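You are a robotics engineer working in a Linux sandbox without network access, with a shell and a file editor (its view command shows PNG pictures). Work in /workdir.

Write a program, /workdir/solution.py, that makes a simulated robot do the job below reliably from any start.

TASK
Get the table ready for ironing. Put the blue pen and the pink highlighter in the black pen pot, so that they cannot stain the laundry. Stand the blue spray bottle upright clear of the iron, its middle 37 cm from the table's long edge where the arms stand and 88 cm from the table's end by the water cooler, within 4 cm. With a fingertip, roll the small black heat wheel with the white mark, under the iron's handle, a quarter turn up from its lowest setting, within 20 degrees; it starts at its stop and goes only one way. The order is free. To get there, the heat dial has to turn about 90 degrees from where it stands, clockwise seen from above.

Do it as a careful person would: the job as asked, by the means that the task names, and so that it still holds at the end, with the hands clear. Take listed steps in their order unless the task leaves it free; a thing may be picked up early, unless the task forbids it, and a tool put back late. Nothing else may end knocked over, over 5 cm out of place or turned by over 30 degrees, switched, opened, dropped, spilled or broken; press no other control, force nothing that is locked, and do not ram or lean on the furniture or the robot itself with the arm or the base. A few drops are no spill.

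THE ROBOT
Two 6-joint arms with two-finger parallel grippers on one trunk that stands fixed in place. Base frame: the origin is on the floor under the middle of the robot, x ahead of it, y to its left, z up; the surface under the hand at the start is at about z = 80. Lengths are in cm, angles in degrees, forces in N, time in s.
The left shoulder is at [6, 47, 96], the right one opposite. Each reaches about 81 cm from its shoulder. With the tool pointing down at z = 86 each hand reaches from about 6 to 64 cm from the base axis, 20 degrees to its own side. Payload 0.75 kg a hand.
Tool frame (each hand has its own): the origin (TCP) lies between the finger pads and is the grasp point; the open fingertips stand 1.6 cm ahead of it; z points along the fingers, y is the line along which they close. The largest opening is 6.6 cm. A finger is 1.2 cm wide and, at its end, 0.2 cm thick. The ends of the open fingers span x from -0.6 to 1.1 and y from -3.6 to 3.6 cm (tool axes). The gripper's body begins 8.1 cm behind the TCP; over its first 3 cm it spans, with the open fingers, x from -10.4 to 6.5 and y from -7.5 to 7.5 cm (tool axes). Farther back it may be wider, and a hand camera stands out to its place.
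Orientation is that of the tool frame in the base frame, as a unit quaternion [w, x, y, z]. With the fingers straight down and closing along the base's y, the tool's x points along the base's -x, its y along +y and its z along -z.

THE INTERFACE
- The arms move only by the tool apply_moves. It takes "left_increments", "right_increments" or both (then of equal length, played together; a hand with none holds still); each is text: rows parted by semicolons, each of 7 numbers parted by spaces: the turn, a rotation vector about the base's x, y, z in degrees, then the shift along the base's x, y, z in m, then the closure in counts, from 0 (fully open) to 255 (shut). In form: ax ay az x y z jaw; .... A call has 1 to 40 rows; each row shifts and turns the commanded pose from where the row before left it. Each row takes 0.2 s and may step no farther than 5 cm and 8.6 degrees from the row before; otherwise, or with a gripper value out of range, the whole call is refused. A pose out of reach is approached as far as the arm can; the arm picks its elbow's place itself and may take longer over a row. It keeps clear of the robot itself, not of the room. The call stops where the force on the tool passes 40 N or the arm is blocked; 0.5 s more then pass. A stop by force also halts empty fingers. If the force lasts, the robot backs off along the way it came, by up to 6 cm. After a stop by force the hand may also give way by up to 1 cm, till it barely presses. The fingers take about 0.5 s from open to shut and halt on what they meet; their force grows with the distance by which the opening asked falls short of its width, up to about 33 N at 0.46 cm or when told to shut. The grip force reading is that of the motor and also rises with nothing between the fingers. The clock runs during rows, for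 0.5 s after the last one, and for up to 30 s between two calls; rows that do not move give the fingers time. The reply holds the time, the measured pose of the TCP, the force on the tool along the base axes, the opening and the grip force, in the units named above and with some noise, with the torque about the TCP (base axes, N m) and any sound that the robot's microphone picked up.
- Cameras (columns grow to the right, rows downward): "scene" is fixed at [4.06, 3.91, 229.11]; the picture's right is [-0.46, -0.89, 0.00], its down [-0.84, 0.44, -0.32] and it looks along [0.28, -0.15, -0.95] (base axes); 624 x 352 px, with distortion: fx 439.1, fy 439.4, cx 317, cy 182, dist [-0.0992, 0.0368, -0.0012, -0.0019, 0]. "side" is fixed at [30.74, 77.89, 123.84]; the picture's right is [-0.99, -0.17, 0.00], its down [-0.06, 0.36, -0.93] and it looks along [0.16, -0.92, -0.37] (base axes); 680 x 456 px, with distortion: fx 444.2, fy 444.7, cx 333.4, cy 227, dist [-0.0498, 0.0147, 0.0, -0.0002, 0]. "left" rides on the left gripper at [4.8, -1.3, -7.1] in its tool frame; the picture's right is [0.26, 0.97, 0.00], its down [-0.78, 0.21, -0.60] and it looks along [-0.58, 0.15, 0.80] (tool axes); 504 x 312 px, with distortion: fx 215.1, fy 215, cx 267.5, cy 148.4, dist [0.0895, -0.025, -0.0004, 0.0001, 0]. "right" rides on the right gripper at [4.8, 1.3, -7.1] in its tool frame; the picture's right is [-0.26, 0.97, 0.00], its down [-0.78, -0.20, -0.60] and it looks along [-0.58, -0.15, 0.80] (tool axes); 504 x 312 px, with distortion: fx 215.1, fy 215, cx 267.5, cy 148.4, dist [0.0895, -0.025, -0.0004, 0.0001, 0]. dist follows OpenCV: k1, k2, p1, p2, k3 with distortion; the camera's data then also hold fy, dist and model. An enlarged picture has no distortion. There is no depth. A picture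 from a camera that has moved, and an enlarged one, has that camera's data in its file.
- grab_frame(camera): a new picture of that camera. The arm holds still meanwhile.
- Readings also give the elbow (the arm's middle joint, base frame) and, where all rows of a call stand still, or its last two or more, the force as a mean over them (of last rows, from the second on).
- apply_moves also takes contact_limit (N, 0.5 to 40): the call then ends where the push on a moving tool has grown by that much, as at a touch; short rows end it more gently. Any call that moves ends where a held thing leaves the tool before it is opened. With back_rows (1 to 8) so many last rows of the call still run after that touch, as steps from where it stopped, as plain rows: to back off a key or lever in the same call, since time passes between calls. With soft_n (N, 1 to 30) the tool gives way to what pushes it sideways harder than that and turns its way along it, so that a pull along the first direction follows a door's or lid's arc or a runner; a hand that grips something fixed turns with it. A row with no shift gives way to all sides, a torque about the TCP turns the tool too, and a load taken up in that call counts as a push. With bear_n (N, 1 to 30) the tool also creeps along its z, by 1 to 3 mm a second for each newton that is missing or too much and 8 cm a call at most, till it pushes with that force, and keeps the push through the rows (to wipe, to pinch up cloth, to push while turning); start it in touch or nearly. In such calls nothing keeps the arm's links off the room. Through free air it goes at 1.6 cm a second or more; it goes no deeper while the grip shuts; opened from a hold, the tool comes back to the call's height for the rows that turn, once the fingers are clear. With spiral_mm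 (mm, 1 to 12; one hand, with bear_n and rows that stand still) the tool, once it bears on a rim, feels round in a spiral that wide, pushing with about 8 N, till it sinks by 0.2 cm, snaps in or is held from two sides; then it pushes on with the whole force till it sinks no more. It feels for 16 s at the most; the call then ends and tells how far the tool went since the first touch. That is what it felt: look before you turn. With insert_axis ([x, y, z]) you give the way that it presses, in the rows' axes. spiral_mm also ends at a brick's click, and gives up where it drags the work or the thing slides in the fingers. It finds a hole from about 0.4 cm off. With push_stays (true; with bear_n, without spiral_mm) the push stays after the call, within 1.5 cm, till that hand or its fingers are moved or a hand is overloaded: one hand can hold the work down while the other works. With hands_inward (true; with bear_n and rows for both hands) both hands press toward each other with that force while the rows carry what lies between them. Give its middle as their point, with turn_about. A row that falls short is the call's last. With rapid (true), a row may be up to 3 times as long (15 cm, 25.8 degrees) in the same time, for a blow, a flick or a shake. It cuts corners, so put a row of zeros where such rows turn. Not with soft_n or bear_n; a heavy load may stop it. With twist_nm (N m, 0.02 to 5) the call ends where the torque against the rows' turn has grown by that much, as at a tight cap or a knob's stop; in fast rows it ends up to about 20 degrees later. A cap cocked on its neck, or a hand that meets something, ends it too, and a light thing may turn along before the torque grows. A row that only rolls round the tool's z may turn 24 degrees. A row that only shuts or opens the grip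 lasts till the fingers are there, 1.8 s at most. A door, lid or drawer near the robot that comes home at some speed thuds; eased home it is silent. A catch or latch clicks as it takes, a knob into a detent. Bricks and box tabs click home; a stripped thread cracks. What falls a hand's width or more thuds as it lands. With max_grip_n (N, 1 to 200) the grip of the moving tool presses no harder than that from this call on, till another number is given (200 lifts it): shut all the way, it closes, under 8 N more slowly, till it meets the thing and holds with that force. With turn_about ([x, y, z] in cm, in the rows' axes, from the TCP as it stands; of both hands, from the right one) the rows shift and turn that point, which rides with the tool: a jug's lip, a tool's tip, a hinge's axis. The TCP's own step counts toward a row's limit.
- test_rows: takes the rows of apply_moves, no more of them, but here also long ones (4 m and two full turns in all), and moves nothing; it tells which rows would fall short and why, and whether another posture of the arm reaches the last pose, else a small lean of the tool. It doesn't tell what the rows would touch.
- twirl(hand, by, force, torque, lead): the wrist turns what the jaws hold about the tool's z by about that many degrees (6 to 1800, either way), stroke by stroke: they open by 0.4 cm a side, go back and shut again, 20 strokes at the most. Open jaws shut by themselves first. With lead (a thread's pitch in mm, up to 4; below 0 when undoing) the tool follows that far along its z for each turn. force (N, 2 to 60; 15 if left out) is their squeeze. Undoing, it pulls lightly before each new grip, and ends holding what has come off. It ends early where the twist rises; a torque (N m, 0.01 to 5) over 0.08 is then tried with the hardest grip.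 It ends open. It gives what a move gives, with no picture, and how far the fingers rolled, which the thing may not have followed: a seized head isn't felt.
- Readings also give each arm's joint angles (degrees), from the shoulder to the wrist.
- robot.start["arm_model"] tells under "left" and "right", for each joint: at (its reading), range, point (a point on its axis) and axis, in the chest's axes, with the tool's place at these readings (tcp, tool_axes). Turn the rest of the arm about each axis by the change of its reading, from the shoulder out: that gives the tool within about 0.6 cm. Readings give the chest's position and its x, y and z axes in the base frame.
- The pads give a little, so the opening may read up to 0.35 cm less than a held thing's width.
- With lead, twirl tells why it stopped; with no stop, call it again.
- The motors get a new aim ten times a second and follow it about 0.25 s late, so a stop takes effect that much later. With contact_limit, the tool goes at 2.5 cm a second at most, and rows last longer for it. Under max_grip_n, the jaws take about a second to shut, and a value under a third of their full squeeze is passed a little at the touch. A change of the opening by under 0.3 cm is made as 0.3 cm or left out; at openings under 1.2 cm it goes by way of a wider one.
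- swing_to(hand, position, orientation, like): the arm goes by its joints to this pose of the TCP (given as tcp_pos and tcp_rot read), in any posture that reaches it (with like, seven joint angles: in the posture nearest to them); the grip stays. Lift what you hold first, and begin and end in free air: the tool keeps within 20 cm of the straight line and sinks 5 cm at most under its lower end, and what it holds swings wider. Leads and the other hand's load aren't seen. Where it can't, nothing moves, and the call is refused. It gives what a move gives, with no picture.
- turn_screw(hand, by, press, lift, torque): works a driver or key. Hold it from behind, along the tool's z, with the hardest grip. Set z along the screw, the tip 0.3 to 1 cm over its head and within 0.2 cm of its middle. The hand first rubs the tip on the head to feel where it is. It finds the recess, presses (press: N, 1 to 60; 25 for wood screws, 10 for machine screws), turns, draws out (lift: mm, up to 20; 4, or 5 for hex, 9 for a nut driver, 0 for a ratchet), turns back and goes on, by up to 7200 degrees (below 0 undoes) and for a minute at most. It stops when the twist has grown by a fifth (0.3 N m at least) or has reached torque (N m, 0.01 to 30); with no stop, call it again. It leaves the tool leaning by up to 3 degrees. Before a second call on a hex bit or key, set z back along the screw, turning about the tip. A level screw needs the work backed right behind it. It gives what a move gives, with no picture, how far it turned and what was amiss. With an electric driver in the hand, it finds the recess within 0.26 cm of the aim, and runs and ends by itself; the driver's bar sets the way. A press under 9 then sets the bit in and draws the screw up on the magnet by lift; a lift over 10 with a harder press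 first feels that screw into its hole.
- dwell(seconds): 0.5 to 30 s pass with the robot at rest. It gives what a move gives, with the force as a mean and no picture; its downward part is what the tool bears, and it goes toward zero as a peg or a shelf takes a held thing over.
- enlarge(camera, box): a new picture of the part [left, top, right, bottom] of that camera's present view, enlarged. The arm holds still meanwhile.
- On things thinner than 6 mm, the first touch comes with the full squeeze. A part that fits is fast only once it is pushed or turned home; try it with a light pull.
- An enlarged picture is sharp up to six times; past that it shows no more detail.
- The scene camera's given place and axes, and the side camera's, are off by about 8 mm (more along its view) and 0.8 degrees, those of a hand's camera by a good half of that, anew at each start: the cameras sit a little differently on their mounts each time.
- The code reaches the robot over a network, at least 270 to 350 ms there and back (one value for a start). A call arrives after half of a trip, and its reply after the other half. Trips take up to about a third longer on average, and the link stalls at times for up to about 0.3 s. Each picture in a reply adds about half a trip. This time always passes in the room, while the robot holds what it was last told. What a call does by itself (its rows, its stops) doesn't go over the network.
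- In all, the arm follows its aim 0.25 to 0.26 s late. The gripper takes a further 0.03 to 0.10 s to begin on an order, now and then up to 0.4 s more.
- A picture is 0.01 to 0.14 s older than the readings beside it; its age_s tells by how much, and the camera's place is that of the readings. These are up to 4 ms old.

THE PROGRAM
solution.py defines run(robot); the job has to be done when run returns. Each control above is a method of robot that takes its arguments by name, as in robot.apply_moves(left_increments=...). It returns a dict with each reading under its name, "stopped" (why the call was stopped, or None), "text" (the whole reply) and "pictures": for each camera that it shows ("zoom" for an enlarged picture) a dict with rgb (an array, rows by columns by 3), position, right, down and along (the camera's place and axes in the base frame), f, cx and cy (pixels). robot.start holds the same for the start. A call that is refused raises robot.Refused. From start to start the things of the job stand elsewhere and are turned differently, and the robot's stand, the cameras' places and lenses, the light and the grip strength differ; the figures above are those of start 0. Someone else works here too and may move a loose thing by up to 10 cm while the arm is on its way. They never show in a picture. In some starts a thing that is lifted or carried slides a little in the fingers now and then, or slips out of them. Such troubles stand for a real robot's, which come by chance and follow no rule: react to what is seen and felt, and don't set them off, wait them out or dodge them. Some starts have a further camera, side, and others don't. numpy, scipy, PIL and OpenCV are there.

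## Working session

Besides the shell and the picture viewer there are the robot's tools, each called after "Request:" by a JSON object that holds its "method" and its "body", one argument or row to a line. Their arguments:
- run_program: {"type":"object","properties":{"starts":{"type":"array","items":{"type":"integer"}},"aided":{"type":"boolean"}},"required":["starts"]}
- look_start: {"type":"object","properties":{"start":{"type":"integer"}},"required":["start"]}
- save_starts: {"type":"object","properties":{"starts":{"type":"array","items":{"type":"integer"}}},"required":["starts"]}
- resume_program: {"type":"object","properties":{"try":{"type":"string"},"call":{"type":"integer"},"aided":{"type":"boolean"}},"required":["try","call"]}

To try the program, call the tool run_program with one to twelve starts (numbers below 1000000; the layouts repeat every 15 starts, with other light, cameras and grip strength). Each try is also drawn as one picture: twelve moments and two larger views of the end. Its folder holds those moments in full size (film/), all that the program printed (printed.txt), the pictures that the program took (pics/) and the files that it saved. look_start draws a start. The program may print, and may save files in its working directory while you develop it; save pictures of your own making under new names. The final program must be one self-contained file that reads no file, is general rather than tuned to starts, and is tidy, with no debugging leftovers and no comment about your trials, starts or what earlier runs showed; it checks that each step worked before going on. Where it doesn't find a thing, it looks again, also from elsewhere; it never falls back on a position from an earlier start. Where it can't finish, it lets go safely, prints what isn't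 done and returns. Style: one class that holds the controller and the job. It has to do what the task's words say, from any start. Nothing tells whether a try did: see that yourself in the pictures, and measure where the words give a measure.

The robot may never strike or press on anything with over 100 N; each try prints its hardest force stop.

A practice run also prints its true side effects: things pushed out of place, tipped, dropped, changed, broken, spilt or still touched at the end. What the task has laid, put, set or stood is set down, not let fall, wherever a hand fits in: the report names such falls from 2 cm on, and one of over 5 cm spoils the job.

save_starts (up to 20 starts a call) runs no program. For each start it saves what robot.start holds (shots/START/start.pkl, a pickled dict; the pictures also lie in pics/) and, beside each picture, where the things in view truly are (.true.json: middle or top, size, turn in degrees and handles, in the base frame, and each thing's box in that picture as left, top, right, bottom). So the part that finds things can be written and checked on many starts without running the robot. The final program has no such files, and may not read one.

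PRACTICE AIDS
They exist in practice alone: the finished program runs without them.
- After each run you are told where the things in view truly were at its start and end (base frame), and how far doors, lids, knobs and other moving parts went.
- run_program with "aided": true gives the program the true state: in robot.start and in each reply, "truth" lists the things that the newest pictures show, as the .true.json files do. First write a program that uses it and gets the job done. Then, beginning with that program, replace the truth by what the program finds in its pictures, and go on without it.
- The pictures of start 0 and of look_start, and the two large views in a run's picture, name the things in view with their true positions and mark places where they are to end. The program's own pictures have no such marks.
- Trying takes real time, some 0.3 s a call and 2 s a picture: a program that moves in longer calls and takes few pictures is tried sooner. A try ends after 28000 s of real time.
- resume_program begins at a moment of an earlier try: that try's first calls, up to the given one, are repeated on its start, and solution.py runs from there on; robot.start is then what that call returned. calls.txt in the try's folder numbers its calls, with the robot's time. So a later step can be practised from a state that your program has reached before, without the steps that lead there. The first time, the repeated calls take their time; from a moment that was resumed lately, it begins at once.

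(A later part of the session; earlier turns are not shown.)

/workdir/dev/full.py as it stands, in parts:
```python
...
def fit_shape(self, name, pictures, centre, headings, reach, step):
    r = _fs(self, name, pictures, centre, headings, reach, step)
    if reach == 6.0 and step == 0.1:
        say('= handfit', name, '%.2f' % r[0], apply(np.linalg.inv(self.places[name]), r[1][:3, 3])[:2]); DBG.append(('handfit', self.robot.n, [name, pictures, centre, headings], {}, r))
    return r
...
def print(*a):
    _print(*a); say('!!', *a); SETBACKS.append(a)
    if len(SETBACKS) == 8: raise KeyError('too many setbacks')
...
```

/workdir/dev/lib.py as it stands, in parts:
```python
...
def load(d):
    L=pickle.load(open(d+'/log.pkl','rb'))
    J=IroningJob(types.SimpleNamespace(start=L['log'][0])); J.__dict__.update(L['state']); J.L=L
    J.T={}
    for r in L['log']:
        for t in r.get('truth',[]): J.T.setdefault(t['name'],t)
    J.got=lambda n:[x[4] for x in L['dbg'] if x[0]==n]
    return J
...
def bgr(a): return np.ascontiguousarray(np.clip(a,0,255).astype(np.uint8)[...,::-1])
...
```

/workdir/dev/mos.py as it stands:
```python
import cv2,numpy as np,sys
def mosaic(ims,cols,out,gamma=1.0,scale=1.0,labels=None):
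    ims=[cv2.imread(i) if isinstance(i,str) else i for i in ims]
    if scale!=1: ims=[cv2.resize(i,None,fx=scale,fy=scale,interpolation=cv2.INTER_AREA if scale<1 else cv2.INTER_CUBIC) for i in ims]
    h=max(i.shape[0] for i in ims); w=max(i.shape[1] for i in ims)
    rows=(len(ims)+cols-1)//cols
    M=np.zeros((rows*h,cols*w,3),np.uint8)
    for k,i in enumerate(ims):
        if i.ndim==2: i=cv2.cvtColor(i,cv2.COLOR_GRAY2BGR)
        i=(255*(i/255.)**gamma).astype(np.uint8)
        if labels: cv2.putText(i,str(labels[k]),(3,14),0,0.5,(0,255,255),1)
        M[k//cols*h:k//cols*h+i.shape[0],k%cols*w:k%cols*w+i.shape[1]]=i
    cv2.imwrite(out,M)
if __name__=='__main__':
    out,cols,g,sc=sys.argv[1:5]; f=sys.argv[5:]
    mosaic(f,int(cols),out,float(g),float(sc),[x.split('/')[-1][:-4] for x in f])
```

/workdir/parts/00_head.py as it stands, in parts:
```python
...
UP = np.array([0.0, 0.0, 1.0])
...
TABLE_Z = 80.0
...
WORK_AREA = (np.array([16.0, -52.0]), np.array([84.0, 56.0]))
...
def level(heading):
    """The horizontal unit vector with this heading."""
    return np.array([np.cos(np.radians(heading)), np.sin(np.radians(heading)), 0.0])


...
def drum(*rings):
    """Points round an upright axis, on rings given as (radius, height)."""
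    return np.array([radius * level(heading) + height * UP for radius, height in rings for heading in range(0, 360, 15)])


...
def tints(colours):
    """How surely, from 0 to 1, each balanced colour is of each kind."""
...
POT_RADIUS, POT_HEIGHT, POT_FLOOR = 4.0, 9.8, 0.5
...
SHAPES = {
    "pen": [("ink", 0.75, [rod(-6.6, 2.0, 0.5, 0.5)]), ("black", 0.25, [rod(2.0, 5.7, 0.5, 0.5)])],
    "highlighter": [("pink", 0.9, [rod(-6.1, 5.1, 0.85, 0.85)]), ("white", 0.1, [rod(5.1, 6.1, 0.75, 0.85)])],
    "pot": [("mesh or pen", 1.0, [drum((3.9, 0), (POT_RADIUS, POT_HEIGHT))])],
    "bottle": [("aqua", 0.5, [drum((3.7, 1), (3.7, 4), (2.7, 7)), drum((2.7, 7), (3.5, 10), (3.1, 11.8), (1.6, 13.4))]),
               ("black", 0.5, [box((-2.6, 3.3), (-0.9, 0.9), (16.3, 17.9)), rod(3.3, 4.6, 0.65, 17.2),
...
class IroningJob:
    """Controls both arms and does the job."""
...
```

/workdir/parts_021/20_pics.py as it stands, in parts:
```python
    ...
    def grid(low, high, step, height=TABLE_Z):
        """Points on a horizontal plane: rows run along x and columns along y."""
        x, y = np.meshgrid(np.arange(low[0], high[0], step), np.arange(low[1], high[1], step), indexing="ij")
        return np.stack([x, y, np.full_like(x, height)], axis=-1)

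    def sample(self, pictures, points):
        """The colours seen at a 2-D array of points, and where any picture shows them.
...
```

```bash
cd /workdir; cat parts/15_move.py parts/55_plan.py
```

```text
    # ----------------------------------------------------------------- motion

    def send(self, hand, steps, **options):
        """Play steps (turn, shift) as rows.

        The friction of a nearly straight arm reads as a large force, so a stop
        there only ends the move; the callers see how far it got.
        """
        counts = round(255 * (1 - self.opening[hand] / FULL_OPENING))
        rows = [" ".join(f"{value:.5f}" for value in np.r_[spin, shift / 100]) + f" {counts}" for spin, shift in steps]
        for first in range(0, len(rows), 40):
            increments = {hand + "_increments": ";".join(rows[first:first + 40])}
            self.readings = self.robot.apply_moves(**increments, **options)
            if hand in self.held and self.width(hand) < THICKNESS[self.held[hand][0]] / 3:
                raise Setback(f"the {self.held.pop(hand)[0]} slipped out of the fingers")
            if self.readings["stopped"] and self.read_angles(hand)[2] > STRAIGHT_ELBOW:
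                raise Setback(f"the {hand} arm was {self.readings['stopped']}")
            if self.readings["stopped"]:
                return

    @staticmethod
    def steps(start, end, stride):
        """A straight way between two poses, in equal steps."""
        spin, shift = spin_between(start, end), end[:3, 3] - start[:3, 3]
        count = int(max(np.linalg.norm(shift) / stride, np.linalg.norm(spin) / min(8.0, 3 * stride))) + 1
        return [(spin / count, shift / count)] * count

    def miss(self, hand, target):
        """How far the tool is from a pose, with 15 degrees counted as 1 cm."""
        tool = self.tool(hand)
        return np.linalg.norm((target - tool)[:3, 3]) + np.linalg.norm(spin_between(tool, target)) / 15

    def move(self, hand, target, within, stride=2.0):
        """Move the tool straight to a pose in free air, and take up the soft joints' lag."""
        for _ in range(6):
            if self.miss(hand, target) < within:
                return
            self.send(hand, self.steps(self.tool(hand), target, stride))
        if self.miss(hand, target) > within + 1:
            raise Setback(f"the {hand} hand does not get to its place")

    def push(self, hand, shift):
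        """Shift the tool's aim slowly, whether or not the tool can follow."""
        self.send(hand, self.steps(np.eye(4), pose(np.eye(3), shift), 0.4))

    def creep(self, hand, target):
        """Move straight to a pose in short legs, so that the joints' slack cannot lead the tool astray."""
        start = self.tool(hand)
        for share in np.linspace(0, 1, len(self.steps(start, target, 0.8)) + 1)[1:]:
            self.send(hand, self.steps(self.tool(hand), between(start, target, share), 1.0))

    def lower(self, hand, target, firmest=7):
        """Let the hand sink toward a pose, till it bears lightly; gives how far above the pose that is."""
        rest = (target - self.tool(hand))[:3, 3]
        for call, force in enumerate([4] + [firmest] * 5):
            height, axis = -rest[2], unit(np.r_[rest[:2], -4.0])
            self.send(hand, [STILL] * int(3 * np.clip(height, 0.7, 4.5) + 7), bear_n=force, insert_axis=axis.tolist())
            rest = (target - self.tool(hand))[:3, 3]
            if -rest[2] < 0.3 or (call and height + rest[2] < 0.3):
                break
        return -rest[2]

    def swing(self, hand, angles):
        """Let the arm go by its joints to these readings."""
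        tool = self.forward(hand, angles)
        orientation = Rotation.from_matrix(tool[:3, :3]).as_quat(scalar_first=True)
        self.readings = self.robot.swing_to(hand=hand, position=tool[:3, 3].tolist(), orientation=orientation.tolist(),
                                            like=np.insert(angles, 2, 0.0).tolist())

    def follow(self, hand, path, stride):
        """Move the tool along closely spaced poses."""
        steps, last = [], path[0]
        for here, ahead in zip(path[1:], path[2:] + [None]):
            if ahead is None or len(self.steps(last, ahead, stride)) > 1:
                steps, last = steps + self.steps(last, here, stride), here
        self.send(hand, steps)

    def travel(self, hand, target):
        """Go to a pose by the joints, with the shoulder raised as far as the things on the way ask."""
        error, bulk, end = self.joint_error[hand], self.bulk(hand), self.inverse(hand, target)
        if end is None:
            raise Setback(f"the {hand} hand cannot reach its place")

        def route(first, second):
            start = self.read_angles(hand) + error
            stops = [start, start - first * np.eye(6)[1], end - second * np.eye(6)[1], end]
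            legs = [np.linspace(a, b, int(np.abs(b - a).max() / 3) + 2)[1:] for a, b in zip(stops, stops[1:])]
            return np.vstack([start] + legs)

        def risk(way):
            poses = [self.forward(hand, angles) for angles in way]
            heights = [apply(tool, bulk)[:, 2].min() - TABLE_Z for tool in poses]
            return np.exp(-np.minimum(self.gaps(poses, bulk), heights)).sum() + 0.005 * len(way)

        for _ in range(4):
            way = min((route(*lifts) for lifts in itertools.product((0, 8, 16, 26), repeat=2)), key=risk) - error
            if abs(way[0, 4]) < 8:  # rows cannot steer a straight wrist
                self.swing(hand, next((angles for angles in way if abs(angles[4]) > 20), way[-1]))
            else:
                self.follow(hand, [self.forward(hand, angles) for angles in way], 3.0 if hand in self.held else 4.0)
            if self.miss(hand, target) < 5:
                return
        raise Setback(f"the {hand} hand does not get to its place")

    def grip(self, hand, opening):
        """Set the fingers' opening; gives the width that they reach."""
        self.opening[hand] = opening
        self.send(hand, [STILL] * 7, max_grip_n=30)
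        return self.width(hand)

    def width(self, hand):
        return self.readings[hand + "_gripper_width"]

    def park(self, hand):
        parked = self.posture(hand, *PARKED)
        if np.abs(self.read_angles(hand) - self.inverse(hand, parked)).max() > 8:
            self.travel(hand, parked)

    # --------------------------------------------------------------- planning

    def load(self, hand):
        """The convex parts of what a hand holds, in its tool frame."""
        if hand not in self.held:
            return []
        name, hold = self.held[hand]
        return [apply(np.linalg.inv(hold), solid) for solid in solids_of(name)]

    def bulk(self, hand):
        return skin(gripper(self.width(hand)) + self.load(hand))

    def gaps(self, poses, points, ignore=None):
        """For each pose, how near the points that ride with it come to the things on the table."""
        points = np.array([apply(each, points) for each in poses])
        gaps = np.full(points.shape[:2], ROOMY)
        for name, place in self.places.items():
            if name == "pot":
                x, y, z = np.moveaxis(points - place[:3, 3], -1, 0)
                from_wall = np.hypot(np.hypot(x, y) - POT_RADIUS, np.maximum(z - POT_HEIGHT, 0))
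                gaps = np.minimum(gaps, np.where(from_wall > 0.2, from_wall - 0.25, -1.0))
            elif name != ignore:
                for low, high, faces in self.obstacles[name]:
                    near = np.all((points > low) & (points < high), axis=2)
                    gaps[near] = np.minimum(gaps[near], (points[near] @ faces[:, :3].T + faces[:, 3]).max(axis=1))
        return gaps.min(axis=1)

    def rate(self, hand, way, points, ignore=None):
        """What speaks against a short way of tool poses: little room, or awkward joint angles."""
        angles = []
        for tool in way:
            angles.append(self.inverse(hand, tool, near=angles[-1][3] if angles else 0.0))
            if angles[-1] is None or np.ptp(angles[-2:], axis=0).max() > 60:
                return np.inf
        gap = self.gaps(way, points, ignore).min()
        _, _, fold, roll, bend, spin = np.abs(angles).T
        awkward = (np.exp(-bend.min() / 10) + np.exp((42 - fold.min()) / 5) + np.exp((spin.max() - 175) / 5)
                   + (np.sin(np.radians(roll)) * bend).max() / 200)
        return 3 * np.exp(-gap) + awkward if gap > -0.5 else np.inf

    @staticmethod
    def holds(name, any_hold):
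        """Ways to hold a thing: what speaks against each, and the tool's pose in the thing's frame.

        The bottle is held by the flat sides of its head, clear of the trigger. A pen is held near
        one end, with the fingers slanted so that it can later hang down into the pot; to get it
        out of a tight spot, any hold will do.
        """
        if name == "bottle":
            return [(abs(skew) / 60 + abs(pitch - 45) / 150, pose(aim(side + skew, pitch), [0.3, 0, HEAD_HEIGHT]))
                    for side, skew, pitch in itertools.product((0, 180), range(-16, 17, 8), (15, 22, 30, 45, 60, 80))]
        choices = [(0, 180), (10, 20, 30), (1,), (180,), (0,)]
        if any_hold:
            choices = [(0, 180), (5, 20, 33), (1, 0.5, 0, -0.5, -1), (180, 0), (0, -20, 20)]
        holds = []
        for side, slant, outward, roll, skew in itertools.product(*choices):
            rotation = aim(side + skew, 90 - slant, roll)
            tip = rotation @ (LOW_CORNER if roll else HIGH_CORNER)
            cost = abs(slant - 20) / 60 + abs(skew) / 20 + (180 - roll) / 600
            holds.append((cost, pose(rotation, -outward * GRIP_AT[name] * level(side) - tip)))
        return holds

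    @staticmethod
    def way_to(name, grasp):
        """The tool poses over which a hand comes to a thing."""
        if name == "bottle":
            return [shifted(grasp, -distance * grasp[:3, 2]) for distance in (9, 4.5, 0)]
        return [shifted(grasp, height * UP) for height in (9, 3, 0)]

    def way_down(self, name, place, hold):
        """The tool poses over which a thing is lowered to its place; a pen enters the pot near the middle."""
        if not in_pot(place):
            return [shifted(place @ hold, height * UP) for height in (CARRY_HEIGHT, 0)]
        foot = apply(place, [-np.sign(place[2, 0]) * HALF_LENGTH[name], 0, THICKNESS[name] / 2])
        inward = (self.places["pot"][:3, 3] - foot) * [0.6, 0.6, 0]
        return [shifted(place @ hold, shift) for shift in (inward + (POT_HEIGHT + 3) * UP, inward + (POT_HEIGHT - 2.5) * UP, 0)]

    def goal_places(self, name, hold):
        """Places at which a thing that is held this way would be where it belongs."""
        if name == "bottle":
            spots = [self.goal + offset for offset in drum((0, 0), (1.0, 0), (2.0, 0))]
            gaps = self.gaps([pose(np.eye(3), spot) for spot in spots], drum((3.8, 0), (3.8, 5)), "bottle")
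            spot = spots[np.argmin(3 * np.exp(-gaps) + 0.3 * np.linalg.norm(spots - self.goal, axis=1))]
            return [pose(turn(heading * UP), spot) for heading in range(0, 360, 12)]
        if "pot" not in self.places:
            return []
        side = 0 if hold[0, 3] < 0 else 180
        foot = HALF_LENGTH[name] * level(side) + THICKNESS[name] / 2 * UP
        lean = max(10.0, 30 - np.degrees(np.arccos(-hold[2, 2])))
        lanes = [np.zeros(3)]
        for other in self.potted:
            lanes = [way * (LANE - THICKNESS[name] / 2) * self.places[other][:3, 1] for way in (-1, 1)]
        places = []
        for heading, lane in itertools.product(range(-120, 121, 12), lanes):
            rotation = aim(heading, lean) @ aim(side, 90, 180).T
            spot = self.places["pot"][:3, 3] + lane + (POT_FLOOR + 0.1) * UP - 0.07 * lean * level(heading)
            places.append(pose(rotation, spot - rotation @ foot))
        return places

    def best_take(self, hand, name, place, any_hold=False):
        """A hand's ways to hold a thing at a place, with their costs and the best first."""
        fingers = skin(gripper(FULL_OPENING if name == "bottle" else THICKNESS[name] + 3))
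        rated = [(cost + self.rate(hand, self.way_to(name, place @ hold), fingers, name), hold)
                 for cost, hold in self.holds(name, any_hold)]
        return sorted((each for each in rated if each[0] < np.inf), key=cost_of)

    def best_drop(self, hand, name, hold, places):
        """The cost and the best of these places for a thing that is held this way."""
        load = [apply(np.linalg.inv(hold), solid) for solid in solids_of(name)]
        points = skin(gripper(THICKNESS[name] + 1.5) + load)
        return min(((self.rate(hand, self.way_down(name, place, hold), points, name), place) for place in places),
                   key=cost_of, default=(np.inf, None))

    def best_transfer(self, hand, name, place):
        """The cost and the best hold for bringing a thing from a place to where it belongs."""
        rated = [(cost + self.best_drop(hand, name, hold, self.goal_places(name, hold))[0], hold)
                 for cost, hold in self.best_take(hand, name, place)[:8]]
        return min(rated, key=cost_of, default=(np.inf, None))

    def spare_places(self, name):
        """Free places between the arms from which a thing can well be taken and brought to where it belongs."""
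        holds = [hold for _, hold in sorted(self.holds(name, False), key=cost_of)[:2]]
        taker = min(HANDS, key=lambda hand: min(
            self.best_drop(hand, name, hold, self.goal_places(name, hold))[0] for hold in holds))
        spots = apply(self.edge, self.grid((11, -24), (28, 25), 4.0, 0.0).reshape(-1, 3))
        spots = sorted(spots, key=lambda spot: max(np.linalg.norm(spot - self.shoulder(hand)) for hand in HANDS))
        places = [pose(turn((heading_of(spot - self.shoulder(taker)) + swing) * UP), spot)
                  for spot in spots for swing in (0, 45, 90, 135)]
        free = itertools.compress(places, self.gaps(places, skin(solids_of(name)), name) > 3.5)
        rated = [(cost, place) for place in itertools.islice(free, 40) for cost, _ in self.best_take(taker, name, place)[:1]]
        return [place @ pose(turn(flip * UP), 0) for _, place in sorted(rated, key=cost_of)[:15] for flip in (0, 180)]

    def plan(self, name):
        """The hand and the hold for a thing, and whether it has to go by way of a spare place."""
        start = self.places[name]
        options = [(*self.best_transfer(hand, name, start), hand, False) for hand in HANDS]
        if min(options, key=cost_of)[0] > DETOUR_COST and (places := self.spare_places(name)):
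            later = min(self.best_transfer(hand, name, places[0])[0] for hand in HANDS) + DETOUR_COST / 2
            options += [(cost + self.best_drop(hand, name, hold, places)[0] + later, hold, hand, True)
                        for hand in HANDS for cost, hold in self.best_take(hand, name, start, any_hold=True)[:10]]
        cost, hold, hand, detour = min(options, key=cost_of)
        if cost == np.inf:
            raise Setback(f"no hand can bring the {name} to its place")
        return hand, hold, detour
```

```bash
cd /workdir; cat parts/60_carry.py parts/65_wheel.py parts/70_main.py parts/99_run.py parts/35_survey.py
```

```text
    # --------------------------------------------------------- moving a thing

    def confirm(self, hand, name):
        """Make sure that a thing is still in its place before the hand; a pen's place is set more exactly."""
        place = self.places[name]
        if self.disturbed(place[:3, 3], name if name == "bottle" else None):
            raise Setback("something has been moved")
        if name in PENS:
            score, seen = self.fit_shape(name, [self.look(hand)], place[:3, 3], [heading_of(place[:3, 0])], 6.0, 0.1)
            along, across, _ = apply(np.linalg.inv(place), seen[:3, 3])
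            if score < GLIMPSE or abs(along) > 2.5 or abs(across) > 1.8:
                raise Setback(f"the {name} is no longer where it was seen")
            self.set_place(name, shifted(place, across * place[:3, 1]))

    def take(self, hand, name, hold):
        """Come to a thing in two legs with a look after each, close the fingers on it and lift it."""
        self.opening[hand] = FULL_OPENING
        self.travel(hand, self.way_to(name, self.places[name] @ hold)[0])
        self.confirm(hand, name)
        far, near, _ = self.way_to(name, self.places[name] @ hold)
        self.move(hand, far, 1.0)
        self.move(hand, near, 0.7)
        self.confirm(hand, name)
        _, near, grasp = self.way_to(name, self.places[name] @ hold)
        if name == "bottle":
            self.move(hand, grasp, 0.5)
        else:
            self.opening[hand] = THICKNESS[name] + 3
            self.move(hand, near, 0.35)
            self.lower(hand, grasp)
            self.push(hand, 0.35 * UP)  # eases the fingertips' load without lifting them
        width = self.grip(hand, 0.0)
        if not THICKNESS[name] - 0.6 < width < THICKNESS[name] + 0.6:
            raise Setback(f"the fingers missed the {name}")
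        hold = np.linalg.inv(self.places[name]) @ self.tool(hand)
        hold = pose(turn(-wrap(2 * heading_of(hold[:3, 1]) - 180) / 2 * UP), 0) @ hold
        hold[1, 3] = 0.0
        self.held[hand] = (name, hold)
        self.forget(name)
        self.move(hand, shifted(self.tool(hand), (CARRY_HEIGHT if name == "bottle" else 8) * UP), 1.2, stride=1.0)

    def carry_upright(self, hand, target):
        """Carry the load to a pose without tilting it: low and round the things if there is room, else over them."""
        start, bulk = self.tool(hand), self.bulk(hand)
        across = np.cross(UP, unit((target - start)[:3, 3]))
        rated = []
        for share, swerve, rise in itertools.product((0.3, 0.5, 0.7), (0, 3, -3, 6, -6, 10, -10, 15, -15), (0, 11)):
            stops = [start, between(start, target, share), target]
            stops = [start] + [shifted(stop, rise * UP + aside * across) for stop, aside in zip(stops, (0, swerve, 0))] + [target]
            path = [start] + [between(a, b, part) for a, b in zip(stops, stops[1:])
                              for part in np.linspace(0, 1, len(self.steps(a, b, 1.8)) + 1)[1:]]
            rated.append((self.rate(hand, path[3:], bulk) + abs(swerve) / 60 + rise / 8, path))
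        cost, path = min(rated, key=cost_of)
        if cost == np.inf:
            raise Setback("there is no free way for the bottle")
        self.follow(hand, path, 2.0)

    def bring(self, hand, places):
        """Carry the load over the best of its places and check that nothing has moved meanwhile; gives the place."""
        name, hold = self.held[hand]
        for _ in range(4):
            cost, place = self.best_drop(hand, name, hold, places())
            if cost == np.inf:
                break
            above = self.way_down(name, place, hold)[0]
            if name == "bottle":
                self.carry_upright(hand, above)
            else:
                self.travel(hand, above)
            if self.disturbed(place[:3, 3], "pot" if in_pot(place) else None):
                self.observe()
            elif self.miss(hand, above) < 4:
                return place
        raise Setback(f"no place is found for the {name}")

    def sink(self, hand, place):
        """Lower the load from above its place; tells whether it got there, and else lifts it again."""
        name, hold = self.held[hand]
        way = self.way_down(name, place, hold)
        self.move(hand, way[0], 0.35 if in_pot(place) else 0.7)
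        if in_pot(place):
            stands = (self.lower(hand, way[1], firmest=4) < 0.6 and self.lower(hand, way[2], firmest=4) < LONGEST_SLIDE
                      and not self.disturbed(place[:3, 3], "pot"))
        else:
            stands = self.lower(hand, way[1]) < LONGEST_SLIDE
        if not stands:
            self.move(hand, way[0], 1.2)
        return stands

    def set_down(self, hand, detour):
        """Stand the load where it belongs or at a spare place, let go and draw the hand clear."""
        name, hold = self.held[hand]
        blocked = []

        def places():
            return [place for place in (self.spare_places(name) if detour else self.goal_places(name, hold))
                    if all(np.linalg.norm(place[:3, 3] - spot) > 1.2 for spot in blocked)]

        while not self.sink(hand, place := self.bring(hand, places)):
            blocked.append(place[:3, 3])
            if len(blocked) == 3:
                raise Setback(f"something is in the way of the {name}")
            self.observe()
        del self.held[hand]
        self.set_place(name, place)
        self.grip(hand, FULL_OPENING if name == "bottle" else THICKNESS[name] + 1.5)
        self.withdraw(hand)

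    def withdraw(self, hand):
        """Draw the hand away from its work: backward from under the iron's handle, else upward."""
        tool = self.tool(hand)
        at_wheel = "iron" in self.places and np.linalg.norm(tool[:3, 3] - self.wheel_centre()) < 8
        self.move(hand, shifted(tool, 7 * (-tool[:3, 2] if at_wheel else UP)), 2.0, stride=1.0)

    def put_away(self, name):
        """Bring a thing to where it belongs, or to a place from which it can be taken better."""
        for needed in (name, "pot") if name in PENS else (name,):
            if needed not in self.places:
                raise Setback(f"the {needed} is not found")
        if self.goal is None:
            self.find_goal()
        hand, hold, detour = self.plan(name)
        self.take(hand, name, hold)
        self.set_down(hand, detour)

    # --------------------------------------------------------- the heat wheel

    def wheel_centre(self):
        return self.places["iron"][:3, 3] + WHEEL_HEIGHT * UP

    def wheel_turn(self):
        """How far the wheel has turned on the iron since its mark was first seen."""
        if self.first_mark is None:
            return 0.0
        return wrap(heading_of(self.places["iron"][:3, 0]) + self.first_mark - self.mark)

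    @staticmethod
    def beside_wheel(centre, heading, back):
        """The tool's pose with its left fingertip beside the wheel's rim, or drawn back from there."""
        rotation, outward = aim(heading, WHEEL_PITCH, 180), level(heading + 90)
        tip = centre + (WHEEL_RADIUS + 0.25 + min(back / 4, 1.5)) * outward - 1.1 * level(heading) - 0.7 * UP
        return pose(rotation, tip - FULL_OPENING / 2 * outward - rotation @ LOW_CORNER - back * rotation[:, 2])

    def plan_wheel(self):
        """The hand and its heading for reaching in under the iron's handle from the side."""
        options, centre, iron = [], self.wheel_centre(), self.places["iron"]
        for hand, skew in itertools.product(HANDS, (0, -6, 6, -12)):
            heading = heading_of(iron[:3, 1] * np.sign(iron[:3, 1] @ (centre - self.shoulder(hand)))) + skew
            way = [self.beside_wheel(centre, heading, back) for back in (14, 7, 0)]
            options.append((self.rate(hand, way, skin(gripper(FULL_OPENING)), "iron") + abs(skew) / 10, hand, heading))
        cost, hand, heading = min(options, key=cost_of)
        if cost == np.inf:
            raise Setback("no hand can reach the heat wheel")
        return hand, heading

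    def read_wheel(self, hand, centre):
        """Note the mark's heading as a hand's camera sees it; gives the wheel's middle."""
        iron = heading_of(self.places["iron"][:3, 0])
        found = self.find_mark(self.look(hand), centre, iron - self.wheel_turn())
        if found is None:
            raise Setback("the heat wheel's mark is not seen")
        centre, self.mark = found
        if self.first_mark is None:
            self.first_mark = wrap(self.mark - iron)
        return centre

    def stroke(self, hand, centre, heading, angle, press):
        """Lay a fingertip against the wheel's rim, roll the wheel clockwise by an angle and draw back."""
        forward, outward = level(heading), level(heading + 90)
        start, clear = (self.beside_wheel(centre, heading, back) for back in (0, 6))
        self.move(hand, clear, 1.0)
        self.creep(hand, start)
        self.push(hand, press * (0.25 * forward - outward))
        end, aimed = self.tool(hand)[:3, 3] @ forward + np.radians(angle) * WHEEL_RADIUS, 0.0
        while (rest := end - self.tool(hand)[:3, 3] @ forward) > 0.15 and aimed < 3.0:
            self.push(hand, (rest + 0.1) * forward)
            aimed += rest + 0.1
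        self.push(hand, (press + 1.2) * (outward - 0.4 * forward))
        self.creep(hand, clear)

    def turn_wheel(self):
        """Roll the wheel stroke by stroke: harder where it doesn't follow, and softer where the iron gives way."""
        if "iron" not in self.places:
            raise Setback("the iron is not found")
        hand, heading = self.plan_wheel()
        centre = self.wheel_centre()
        self.opening[hand] = FULL_OPENING
        self.travel(hand, self.beside_wheel(centre, heading, 14))
        if self.disturbed(centre, "iron"):
            raise Setback("something has been moved")
        self.move(hand, self.beside_wheel(centre, heading, 6), 1.0)
        centre, overshoot = self.read_wheel(hand, centre), 0.0
        for _ in range(5):
            before, last_centre = self.wheel_turn(), centre
            if WHEEL_TURN - before < SHORTEST_STROKE:
                break
            angle = np.clip(WHEEL_TURN - before - overshoot - 2, SHORTEST_STROKE, LONGEST_STROKE)
            self.stroke(hand, centre, heading, angle, self.press)
            centre = self.read_wheel(hand, centre)
            overshoot = np.clip(self.wheel_turn() - before - angle, 0, 12)
            if np.linalg.norm(centre - last_centre) > 0.5:
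                self.press *= 0.7
            elif self.wheel_turn() - before < angle / 3:
                self.press = min(self.press + 0.3, 2.4)
        self.move(hand, self.beside_wheel(centre, heading, 14), 2.0)

    # ---------------------------------------------------------- the whole job

    def done(self, task):
        if task == "wheel":
            return "iron" in self.places and abs(self.wheel_turn() - WHEEL_TURN) < WHEEL_WITHIN
        if task == "bottle":
            return (self.goal is not None and task in self.places
                    and np.linalg.norm(self.places[task][:3, 3] - self.goal) < BOTTLE_WITHIN)
        return task in self.potted

    def open_tasks(self):
        """What is left to do. The bottle goes first, but after a pen that lies close to its goal."""
        tasks = ["bottle", *PENS, "wheel"]
        for name in PENS:
            if name in self.places and self.goal is not None:
                if np.linalg.norm(apply(self.places[name], skin(solids_of(name))) - self.goal, axis=1).min() < 7.5:
                    tasks.insert(0, tasks.pop(tasks.index(name)))
        return [task for task in tasks if not self.done(task)]

    def recover(self):
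        """After a setback: set down what is held, and draw the hands clear."""
        for hand in HANDS:
            if hand in self.held and self.attempt(self.set_down, hand, True):
                continue
            if hand in self.held:
                self.attempt(self.lower, hand, shifted(self.tool(hand), -25 * UP))
                self.held.pop(hand, None)
            if self.tool(hand)[2, 3] < TABLE_Z + 22:
                self.attempt(self.grip, hand, min(self.width(hand) + 1.5, FULL_OPENING))
                self.attempt(self.withdraw, hand)

    def attempt(self, step, *arguments):
        """Run a step; tells whether it worked."""
        try:
            step(*arguments)
        except (Setback, self.robot.Refused) as setback:
            print(f"Setback: {setback}")
            return False
        return True

    def run(self):
        self.survey()
        self.attempt(self.find_goal)
        self.observe()
        tries, failures = Counter(), Counter()
        while tasks := [task for task in self.open_tasks() if tries[task] < TRIES]:
            task = min(tasks, key=lambda task: failures[task] // 2)
            tries[task] += 1
            if not (self.attempt(self.turn_wheel) if task == "wheel" else self.attempt(self.put_away, task)):
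                failures[task] += 1
                self.recover()
            self.attempt(self.observe)
        left = self.open_tasks()
        print("Not done: " + ", ".join(left) if left else "The table is ready for ironing.")


def run(robot):
    IroningJob(robot).run()

    def overview(self):
        """Enlarged scene pictures that together show the part of the table within reach."""
        plain = self.look("scene")
        size = np.array(plain["rgb"].shape[1::-1])
        pixels = self.project(plain, self.grid(*WORK_AREA, 2.0)).reshape(-1, 2)
        pixels = pixels[np.all((pixels > 0) & (pixels < size), axis=1)]
        tile = 0.93 * size / 3
        corner = pixels.min(axis=0)
        cells, counts = np.unique((pixels - corner) // tile, axis=0, return_counts=True)
        return [plain] + [self.zoom("scene", corner + (cell + 0.5) * tile, 3) for cell in cells[counts > 25]]

    def set_reference(self, picture):
        """Take the commonest light colour before the robot as the table's grey."""
        colours, seen = self.sample([picture], self.grid((28, -40), (50, 40), 1.0))
        self.reference = dict(picture, gain=picture["gain"] / np.median(colours[seen], axis=0))

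    def survey(self):
        """Look at the table with all cameras and calibrate them."""
        for hand in HANDS:
            self.park(hand)
        self.set_reference(self.look("scene"))
        overview = self.overview()
        views = {hand: [] for hand in HANDS}
        for hand in HANDS:
            for posture in SURVEY:
                self.travel(hand, self.posture(hand, *posture))
                views[hand].append(self.look(hand))
            self.park(hand)
        self.calibrate(overview, views)
        self.reference["pose"] = overview[0]["pose"]
        return overview, views
```

```bash
cd /workdir; cat dev/d5.py dev/d3.py dev/d4.py dev/lib.py dev/full.py dev/sub.py mk.sh; ls dev
```

```text
# cache of pot overviews
exec(open('/workdir/dev/f1.py').read().split("if __name__")[0])
C=[]
for p in sys.argv[1:]:
  for d in runs(p):
    J=load(d); D=[x for x in J.L['dbg'] if x[0]=='find' and x[2][0]=='pot']; O=[x for x in D if len(x[2][1])>3]; G=[x for x in D if len(x[2][1])==2]
    T0=truth_at(J,O[0][1]); f={x[2][0]:x[4][1] for x in J.L['dbg'] if x[0]=='find' and x[1]==O[0][1]}
    off=np.mean([f[n][:2,3]-T0[n]['centre'][:2] for n in PENS],axis=0)
    for x in [O[0],O[len(O)//2],O[-1]]+G[3::3]:
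        C.append((d[-11:],x[1],x[2][1],np.r_[truth_at(J,x[1])['pen pot']['centre'][:2]+off,80]))
pickle.dump(C,open('/workdir/v/pots.pkl','wb')); print(len(C))
exec(open('/workdir/dev/f1.py').read().split("if __name__")[0])
ims=[]
for a in sys.argv[1:]:
    d,k=a.split(':'); J=load('/workdir/runs/'+d); D=[x for x in J.L['dbg'] if x[0]=='find' and x[2][0]=='pot' and len(x[2][1])>3]; x=D[int(k)]
    pics=x[2][1]; sc,F=x[4]; T=truth_at(J,x[1]); c=np.array(T['pen pot']['centre']); print(a,x[1],round(sc,2),F[:2,3],c)
    g=J.grid(c-[9,10,0],c+[11,10,0],.0625); col,seen=J.sample(pics,g); t=tints(col)['mesh or pen']
    im=np.vstack([bgr(col*170),bgr(np.dstack([t*255]*3))]); ims.append(im)
cv2.imwrite('/workdir/v/a.png',np.hstack(ims))
exec(open('/workdir/dev/f1.py').read().split("if __name__")[0])
for p in sys.argv[1:]:
  for d in runs(p):
    J=load(d); s=d[-11:]; off=None
    for x in J.L['dbg']:
        if x[0]!='find' or len(x[2][1])<3 or x[4][1] is None: continue
        T=truth_at(J,x[1])
        if x[2][0]=='pot':
            e=x[4][1][:2,3]-T['pen pot']['centre'][:2]
            if off is None: off=e; s+=' first %s'%e.round(1)
            s+=' %.2f/%.1f'%(x[4][0],np.linalg.norm(e-off))
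    print(s)
import sys,pickle,time,types,glob,json,os; sys.path.insert(0,'/workdir/dev')
exec(''.join(open(f).read() for f in sorted(glob.glob('/workdir/parts/*.py'))))
from mos import mosaic
np.set_printoptions(precision=2,suppress=True,linewidth=220)
def load(d):
    L=pickle.load(open(d+'/log.pkl','rb'))
    J=IroningJob(types.SimpleNamespace(start=L['log'][0])); J.__dict__.update(L['state']); J.L=L
    J.T={}
    for r in L['log']:
        for t in r.get('truth',[]): J.T.setdefault(t['name'],t)
    J.got=lambda n:[x[4] for x in L['dbg'] if x[0]==n]
    return J
def runs(p): return sorted(glob.glob('/workdir/runs/'+p+'_start*'),key=lambda d:int(d.split('start')[-1]))
def num(d): return int(d.split('start')[-1])
def bgr(a): return np.ascontiguousarray(np.clip(a,0,255).astype(np.uint8)[...,::-1])
def dots(im,px,col=(0,0,255),r=2,k=1):
    for p in np.reshape(px,(-1,2)): cv2.circle(im,tuple(int(round(v)) for v in (p+.5)*k-.5),r,col,-1)
for n in ('put_away','take','set_down','travel','lower','recover','observe','turn_wheel','carry_upright','stroke','confirm'): trace(n)
for n in ('calibrate','find','find_in_pot','plan','bring','find_mark','disturbed'): trace(n,True)
_fs = IroningJob.fit_shape
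def fit_shape(self, name, pictures, centre, headings, reach, step):
    r = _fs(self, name, pictures, centre, headings, reach, step)
    if reach == 6.0 and step == 0.1:
        say('= handfit', name, '%.2f' % r[0], apply(np.linalg.inv(self.places[name]), r[1][:3, 3])[:2]); DBG.append(('handfit', self.robot.n, [name, pictures, centre, headings], {}, r))
    return r
IroningJob.fit_shape = fit_shape
_print = print; SETBACKS = []
def print(*a):
    _print(*a); say('!!', *a); SETBACKS.append(a)
    if len(SETBACKS) == 8: raise KeyError('too many setbacks')
def experiment(j): j.run()
def sub(f,a,b,n=1):
    f='/workdir/parts/'+[x for x in __import__('os').listdir('/workdir/parts') if x.startswith(f)][0] if len(f)==2 else f
    s=open(f).read(); assert s.count(a)==n,(f,a,s.count(a)); open(f,'w').write(s.replace(a,b))
def between(f,a,b,new):
    f='/workdir/parts/'+[x for x in __import__('os').listdir('/workdir/parts') if x.startswith(f)][0] if len(f)==2 else f
    s=open(f).read(); i=s.index(a); j=s.index(b,i+1) if b else len(s); open(f,'w').write(s[:i]+new+s[j:])
#!/bin/bash
# mk.sh [experiment file]: builds solution.py; with a file, a development build
cd /workdir
if [ -z "$1" ]; then cat parts/*.py > solution.py; else cat parts/*.py dev/rec.py $1 > solution.py; fi
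python -c "import ast;ast.parse(open('solution.py').read())" && wc -l solution.py
an.py
an2.py
an3.py
ar.sh
b1.py
b2.py
base0.py
c1.py
caltest.py
d1.py
d2.py
d3.py
d4.py
d5.py
d6.py
e1.py
e2.py
e3.py
e4.py
e5.py
e6.py
f1.py
f2.py
fitarm.py
full.py
lib.py
mos.py
mv.py
noise.py
p1.py
p2.py
p3.py
p4.py
rec.py
recal.py
show.sh
sub.py
t1.py
t10.py
t2.py
t3.py
t4.py
t5.py
t6.py
t7.py
t8.py
t9.py
tips.py
truepose.py
v1.py
v2.py
v3.py
v4.py
```

```bash
cd /workdir; nproc; cat > dev/d7.py <<'EOF'
exec(open('/workdir/dev/lib.py').read())
from multiprocessing import Pool
C=pickle.load(open('/workdir/v/pots.pkl','rb'))
J=IroningJob.__new__(IroningJob)
base_tints=tints
def mk(var):
    def t(colours):
        r, g, b = np.moveaxis(np.log(colours + 0.03), -1, 0)
        red, blue, light = r - g, b - g, (r + g + b) / 3
        def surely(*margins): return np.clip(0.5 + np.min(margins, axis=0) / 0.1, 0, 1).astype(np.float32)
        T=base_tints(colours)
        if var.get('col'):
            T['mesh or pen']=np.max([surely((-light-var.get('l',.25))/2,(var['col']+red-blue)*var.get('k',1),0.3-red,blue+0.3),T['pink'],T['ink']],axis=0)
        return T
    return t
def prep(p,var):
    if not var.get('open'): return p
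    k=max(1,round(p['lens'][0,0]/1300*var['open']))
    if k<2: return p
    return dict(p,rgb=cv2.morphologyEx(p['rgb'],cv2.MORPH_OPEN,np.ones((k,k),np.uint8),anchor=(-1,-1)) if k%2 else ndimage.grey_opening(p['rgb'],size=(k,k,1)))
def one(a):
    global tints
    i,var=a; tints=mk(var); run,call,pics,c=C[i]; pics=[prep(p,var) for p in pics]
    sc,F=J.fit_shape('pot',pics,c,[0],3.0,0.1); e=np.linalg.norm(F[:2,3]-c[:2])
    # best false
    eye=pics[-1]['pose'][:3,3]; kind,_,solids=SHAPES['pot'][0]
    points=J.grid(*WORK_AREA,0.3,TABLE_Z+4.9); col,seen=J.sample(pics,points); shown=tints(col)[kind]*seen
    blur=11; blobs=ndimage.gaussian_filter(shown,blur)-ndimage.gaussian_filter(shown,2*blur)
    peaks=(blobs==ndimage.maximum_filter(blobs,15))&(blobs>0.02); spots=points[peaks][np.argsort(-blobs[peaks])[:6]]
    fits=[J.fit_shape('pot',pics,np.r_[s[:2],TABLE_Z],[0],6.0,0.25) for s in spots]
    bad=[(s,P[:2,3]) for s,P in fits if np.linalg.norm(P[:2,3]-c[:2])>3]; b=max(bad,key=lambda x:x[0],default=(0,np.zeros(2)))
    hit=any(np.linalg.norm(P[:2,3]-c[:2])<1.5 for s,P in fits)
    return sc,e,b[0],*b[1],hit
if __name__=='__main__':
  cv2.setNumThreads(1)
  idx=[i for i,c in enumerate(C) if len(c[2])>3]
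  for var in eval(sys.argv[1]):
    with Pool(os.cpu_count()) as P: R=np.array(P.map(one,[(i,var) for i in idx]))
    m=R[:,0]-R[:,2]
    print(var,'n',len(R),'score',np.percentile(R[:,0],[0,5,50]),'err',np.percentile(R[:,1],[50,95,100]),'false',np.percentile(R[:,2],[50,95,100]),'margin',np.percentile(m,[0,5,50]),'miss',(R[:,5]==0).sum())
    for k in np.argsort(m)[:3]: print('   ',C[idx[k]][:2],R[k])
EOF
time python dev/d7.py "[{}, {'open':4}, {'col':.16}, {'col':.16,'open':4}]"
```

```text
2
{} n 105 score [0.47 0.57 0.68] err [0.22 0.48 2.91] false [0.42 0.48 0.49] margin [-0.    0.11  0.26] miss 2
    ('023_start26', 136) [ 0.47  0.22  0.48 83.3  20.85  0.  ]
    ('023_start26', 57) [ 0.49  2.91  0.47 83.3  20.85  0.  ]
    ('023_start26', 265) [ 0.5   0.32  0.47 83.3  20.85  1.  ]
{'open': 4} n 105 score [0.53 0.61 0.72] err [0.22 0.5  0.51] false [0.42 0.49 0.49] margin [0.05 0.17 0.29] miss 0
    ('023_start26', 136) [ 0.53  0.32  0.48 83.3  20.85  1.  ]
    ('023_start26', 265) [ 0.56  0.32  0.47 83.3  20.85  1.  ]
    ('023_start26', 57) [ 0.59  0.51  0.48 83.3  20.85  1.  ]
{'col': 0.16} n 105 score [0.53 0.56 0.67] err [0.22 0.42 0.51] false [0.48 0.51 0.54] margin [0.03 0.07 0.21] miss 0
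    ('023_start26', 136) [ 0.54  0.1   0.5  83.05 20.6   1.  ]
    ('023_start26', 265) [ 0.54  0.22  0.51 83.05 20.6   1.  ]
    ('023_start23', 255) [ 0.53  0.36  0.48 83.8  25.65  1.  ]
{'col': 0.16, 'open': 4} n 105 score [0.53 0.61 0.72] err [0.22 0.49 0.51] false [0.48 0.51 0.54] margin [0.04 0.11 0.26] miss 0
    ('023_start23', 255) [ 0.53  0.36  0.49 83.8  25.65  1.  ]
    ('023_start26', 136) [ 0.59  0.32  0.5  83.3  20.85  1.  ]
    ('023_start33', 245) [ 0.59  0.3   0.49 84.3  26.5   1.  ]
real	0m51.718s
user	1m23.317s
sys	0m10.782s
```

```bash
cd /workdir; cat > dev/d8.py <<'EOF'
exec(open('/workdir/dev/lib.py').read())
C=pickle.load(open('/workdir/v/pots.pkl','rb')); J=IroningJob.__new__(IroningJob)
ims=[]
for key in [('023_start26',136),('023_start23',255)]:
    run,call,pics,c=[x for x in C if x[:2]==key][0]
    g=J.grid((10,-60),(100,64),.18); col,seen=J.sample(pics,g); t=tints(col)['mesh or pen']*seen
    ims.append(np.hstack([bgr(col*170),bgr(np.dstack([t*255]*3))])[::-1,::-1])
cv2.imwrite('/workdir/v/a.png',np.vstack(ims))
import collections
P=np.array([c[3] for c in C]); print(P.min(0),P.max(0))
EOF
python dev/d8.py
```

```text
[40.25 -3.55 80.  ] [48.48 17.75 80.  ]
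```

View /workdir/v/a.png

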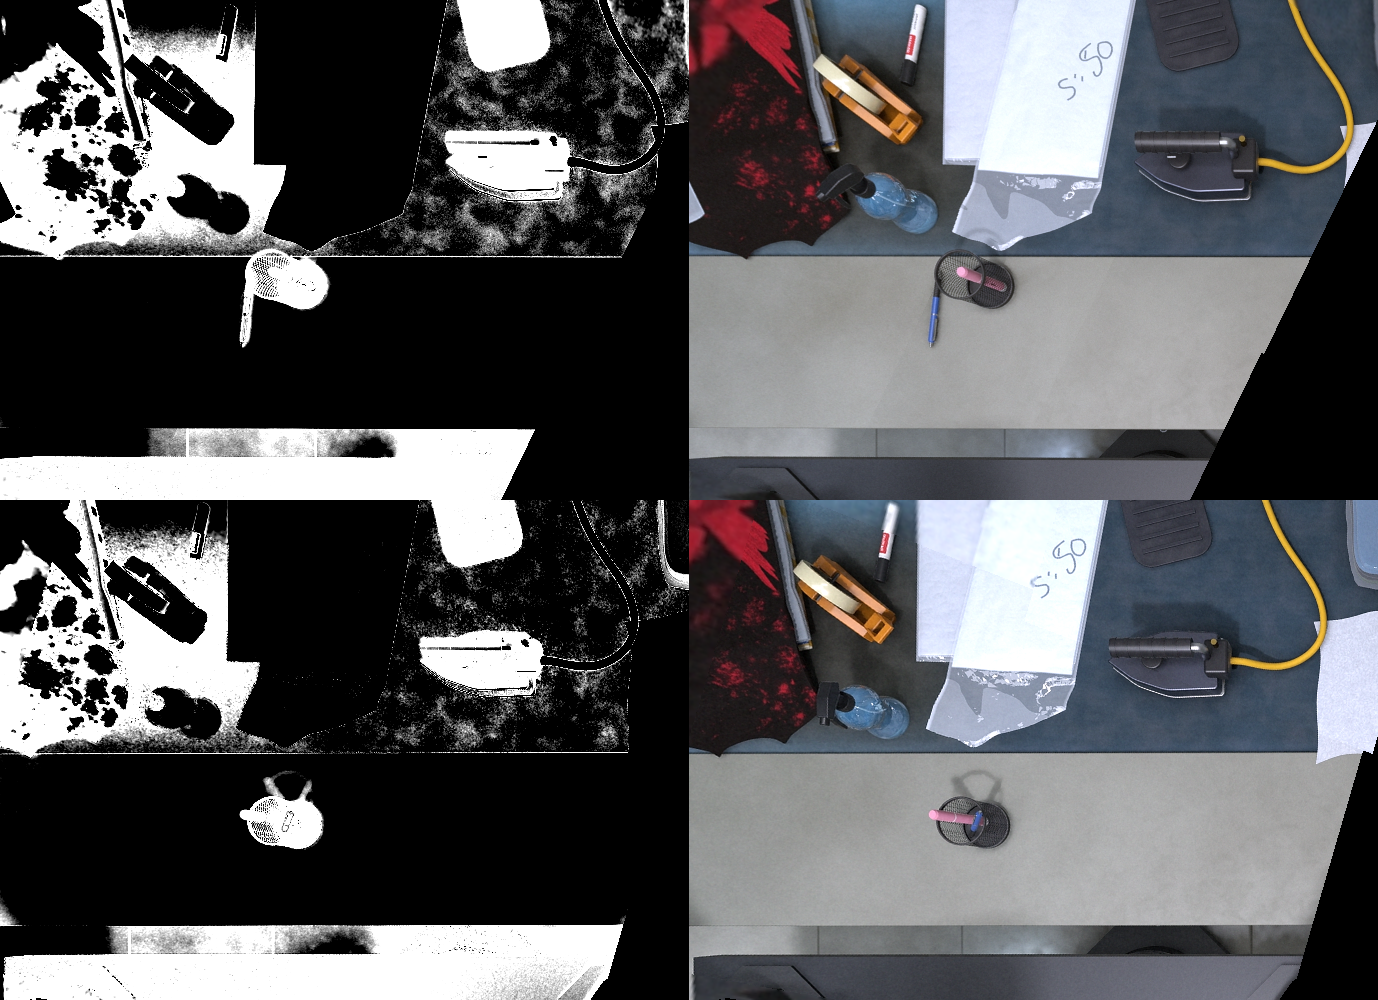

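```bash
cd /workdir; python - <<'EOF'
s=open('dev/d7.py').read()
s=s.replace("i,var=a; tints=mk(var);","""i,var=a; tints=mk(var)
    SHAPES['pot']=[("mesh or pen", 1.0, [drum((3.9, 0), (POT_RADIUS, POT_HEIGHT))])]
    if var.get('ring'):
        w=var['ring']; r0,r1=var.get('r',(3.7,4.05))
        segs=[np.array([r*level(h+dh)+z*UP for r in (r0,r1) for dh in (0,15) for z in (POT_HEIGHT-.3,POT_HEIGHT)]) for h in range(0,360,15)]
        SHAPES['pot']=[("mesh or pen", 1-w, [drum((3.9, 0), (POT_RADIUS, POT_HEIGHT))]),("black",w,segs)]
    if var.get('base'):
        SHAPES['pot']=SHAPES['pot'][:1]+[("black",var['base'],[drum((3.9,0))])]+SHAPES['pot'][1:]
    pass;""")
open('dev/d7.py','w').write(s)
EOF
time python dev/d7.py "[{'ring':.4}, {'ring':.4,'col':.16}, {'ring':.4,'col':.16,'l':.15},{'ring':.4,'col':.16,'r':(3.8,3.95)}, {'ring':1.}]"
```

```text
{'ring': 0.4} n 105 score [0.4  0.45 0.52] err [0.2  0.41 0.42] false [0.29 0.33 0.34] margin [0.09 0.16 0.23] miss 0
    ('023_start26', 57) [ 0.4   0.32  0.31 83.3  20.85  1.  ]
    ('023_start26', 136) [ 0.41  0.22  0.31 83.55 21.1   1.  ]
    ('023_start26', 265) [ 0.42  0.22  0.3  83.8  21.6   1.  ]
{'ring': 0.4, 'col': 0.16} n 105 score [0.43 0.45 0.53] err [0.2  0.41 0.42] false [0.31 0.35 0.36] margin [0.1  0.12 0.21] miss 0
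    ('022_start15', 279) [ 0.44  0.1   0.34 83.8  26.05  1.  ]
    ('023_start26', 57) [ 0.44  0.2   0.33 83.3  20.85  1.  ]
    ('023_start23', 255) [ 0.43  0.22  0.32 83.8  25.65  1.  ]
{'ring': 0.4, 'col': 0.16, 'l': 0.15} n 105 score [0.36 0.38 0.45] err [0.22 0.4  0.61] false [0.32 0.35 0.36] margin [0.04 0.06 0.14] miss 0
    ('023_start30', 259) [ 0.36  0.14  0.33 84.05 25.65  1.  ]
    ('021_start14', 233) [ 0.36  0.1   0.33 83.3  26.1   1.  ]
    ('022_start15', 279) [ 0.38  0.2   0.34 83.8  26.05  1.  ]
{'ring': 0.4, 'col': 0.16, 'r': (3.8, 3.95)} n 105 score [0.42 0.44 0.52] err [0.2  0.41 0.5 ] false [0.31 0.35 0.36] margin [0.1  0.12 0.2 ] miss 0
    ('023_start25', 284) [ 0.44  0.14  0.35 83.05 30.25  1.  ]
    ('023_start23', 255) [ 0.42  0.22  0.32 83.8  25.65  1.  ]
    ('022_start16', 265) [ 0.46  0.14  0.36 83.05 15.55  1.  ]
{'ring': 1.0} n 105 score [0.19 0.2  0.26] err [0.22 0.42 0.71] false [0.14 0.16 0.18] margin [0.03 0.05 0.13] miss 0
    ('/021_start5', 240) [ 0.21  0.14  0.18 67.25 30.15  1.  ]
    ('023_start24', 220) [ 0.21  0.42  0.17 77.1  35.7   1.  ]
    ('022_start18', 152) [  0.19   0.1    0.14  68.4  -28.9    1.  ]
real	1m2.170s
user	1m40.115s
sys	0m14.604s
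```

```bash
cd /workdir; time python dev/d7.py "[{'ring':.3,'open':4}, {'ring':.3,'open':3}, {'ring':.3,'open':4,'col':.16,'l':.32},{'open':4,'col':.16,'l':.32},{'ring':.3,'base':.3},{'ring':.3,'base':.3,'open':4}]"
```

```text
{'ring': 0.3, 'open': 4} n 105 score [0.47 0.53 0.62] err [0.2  0.41 0.5 ] false [0.33 0.38 0.39] margin [0.11 0.19 0.29] miss 0
    ('023_start26', 136) [ 0.47  0.22  0.36 83.55 21.1   1.  ]
    ('023_start26', 265) [ 0.49  0.22  0.36 83.55 21.1   1.  ]
    ('023_start26', 57) [ 0.5   0.2   0.36 83.3  20.85  1.  ]
{'ring': 0.3, 'open': 3} n 105 score [0.49 0.53 0.61] err [0.2  0.41 0.5 ] false [0.33 0.38 0.38] margin [0.13 0.2  0.28] miss 0
    ('023_start26', 136) [ 0.49  0.22  0.36 83.55 21.1   1.  ]
    ('023_start26', 265) [ 0.49  0.14  0.36 83.3  20.85  1.  ]
    ('023_start26', 57) [ 0.5   0.32  0.36 83.3  20.85  1.  ]
{'ring': 0.3, 'open': 4, 'col': 0.16, 'l': 0.32} n 105 score [0.53 0.57 0.64] err [0.2  0.41 0.42] false [0.37 0.4  0.4 ] margin [0.15 0.2  0.29] miss 0
    ('023_start23', 255) [ 0.53  0.28  0.38 83.8  25.65  1.  ]
    ('023_start26', 265) [ 0.56  0.22  0.38 83.3  20.85  1.  ]
    ('022_start15', 279) [ 0.56  0.    0.39 83.8  26.05  1.  ]
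{'open': 4, 'col': 0.16, 'l': 0.32} n 105 score [0.61 0.67 0.76] err [0.2  0.42 0.51] false [0.48 0.51 0.54] margin [0.11 0.17 0.3 ] miss 0
    ('023_start23', 255) [ 0.61  0.28  0.49 83.8  25.65  1.  ]
    ('023_start26', 136) [ 0.65  0.22  0.5  83.3  20.85  1.  ]
    ('023_start23', 133) [ 0.65  0.2   0.49 83.8  25.65  1.  ]
{'ring': 0.3, 'base': 0.3} n 105 score [0.5  0.55 0.61] err [0.4  3.12 3.5 ] false [0.45 0.58 0.62] margin [-0.02 -0.01  0.16] miss 39
    ('/021_start4', 57) [ 0.55  0.36  0.57 43.35  2.8   0.  ]
    ('023_start26', 136) [ 0.5   3.13  0.52 47.15  5.5   0.  ]
    ('023_start26', 265) [ 0.5   0.22  0.52 47.15  5.55  0.  ]
{'ring': 0.3, 'base': 0.3, 'open': 4} n 105 score [0.59 0.61 0.7 ] err [0.22 0.49 0.51] false [0.44 0.52 0.53] margin [0.08 0.13 0.24] miss 0
    ('/021_start8', 224) [ 0.59  0.2   0.52 82.05 25.9   1.  ]
    ('/022_start6', 139) [ 0.61  0.22  0.52 67.65 20.4   1.  ]
    ('022_start22', 246) [ 0.62  0.22  0.53 64.25 11.1   1.  ]
real	1m28.154s
user	2m25.870s
sys	0m16.596s
```

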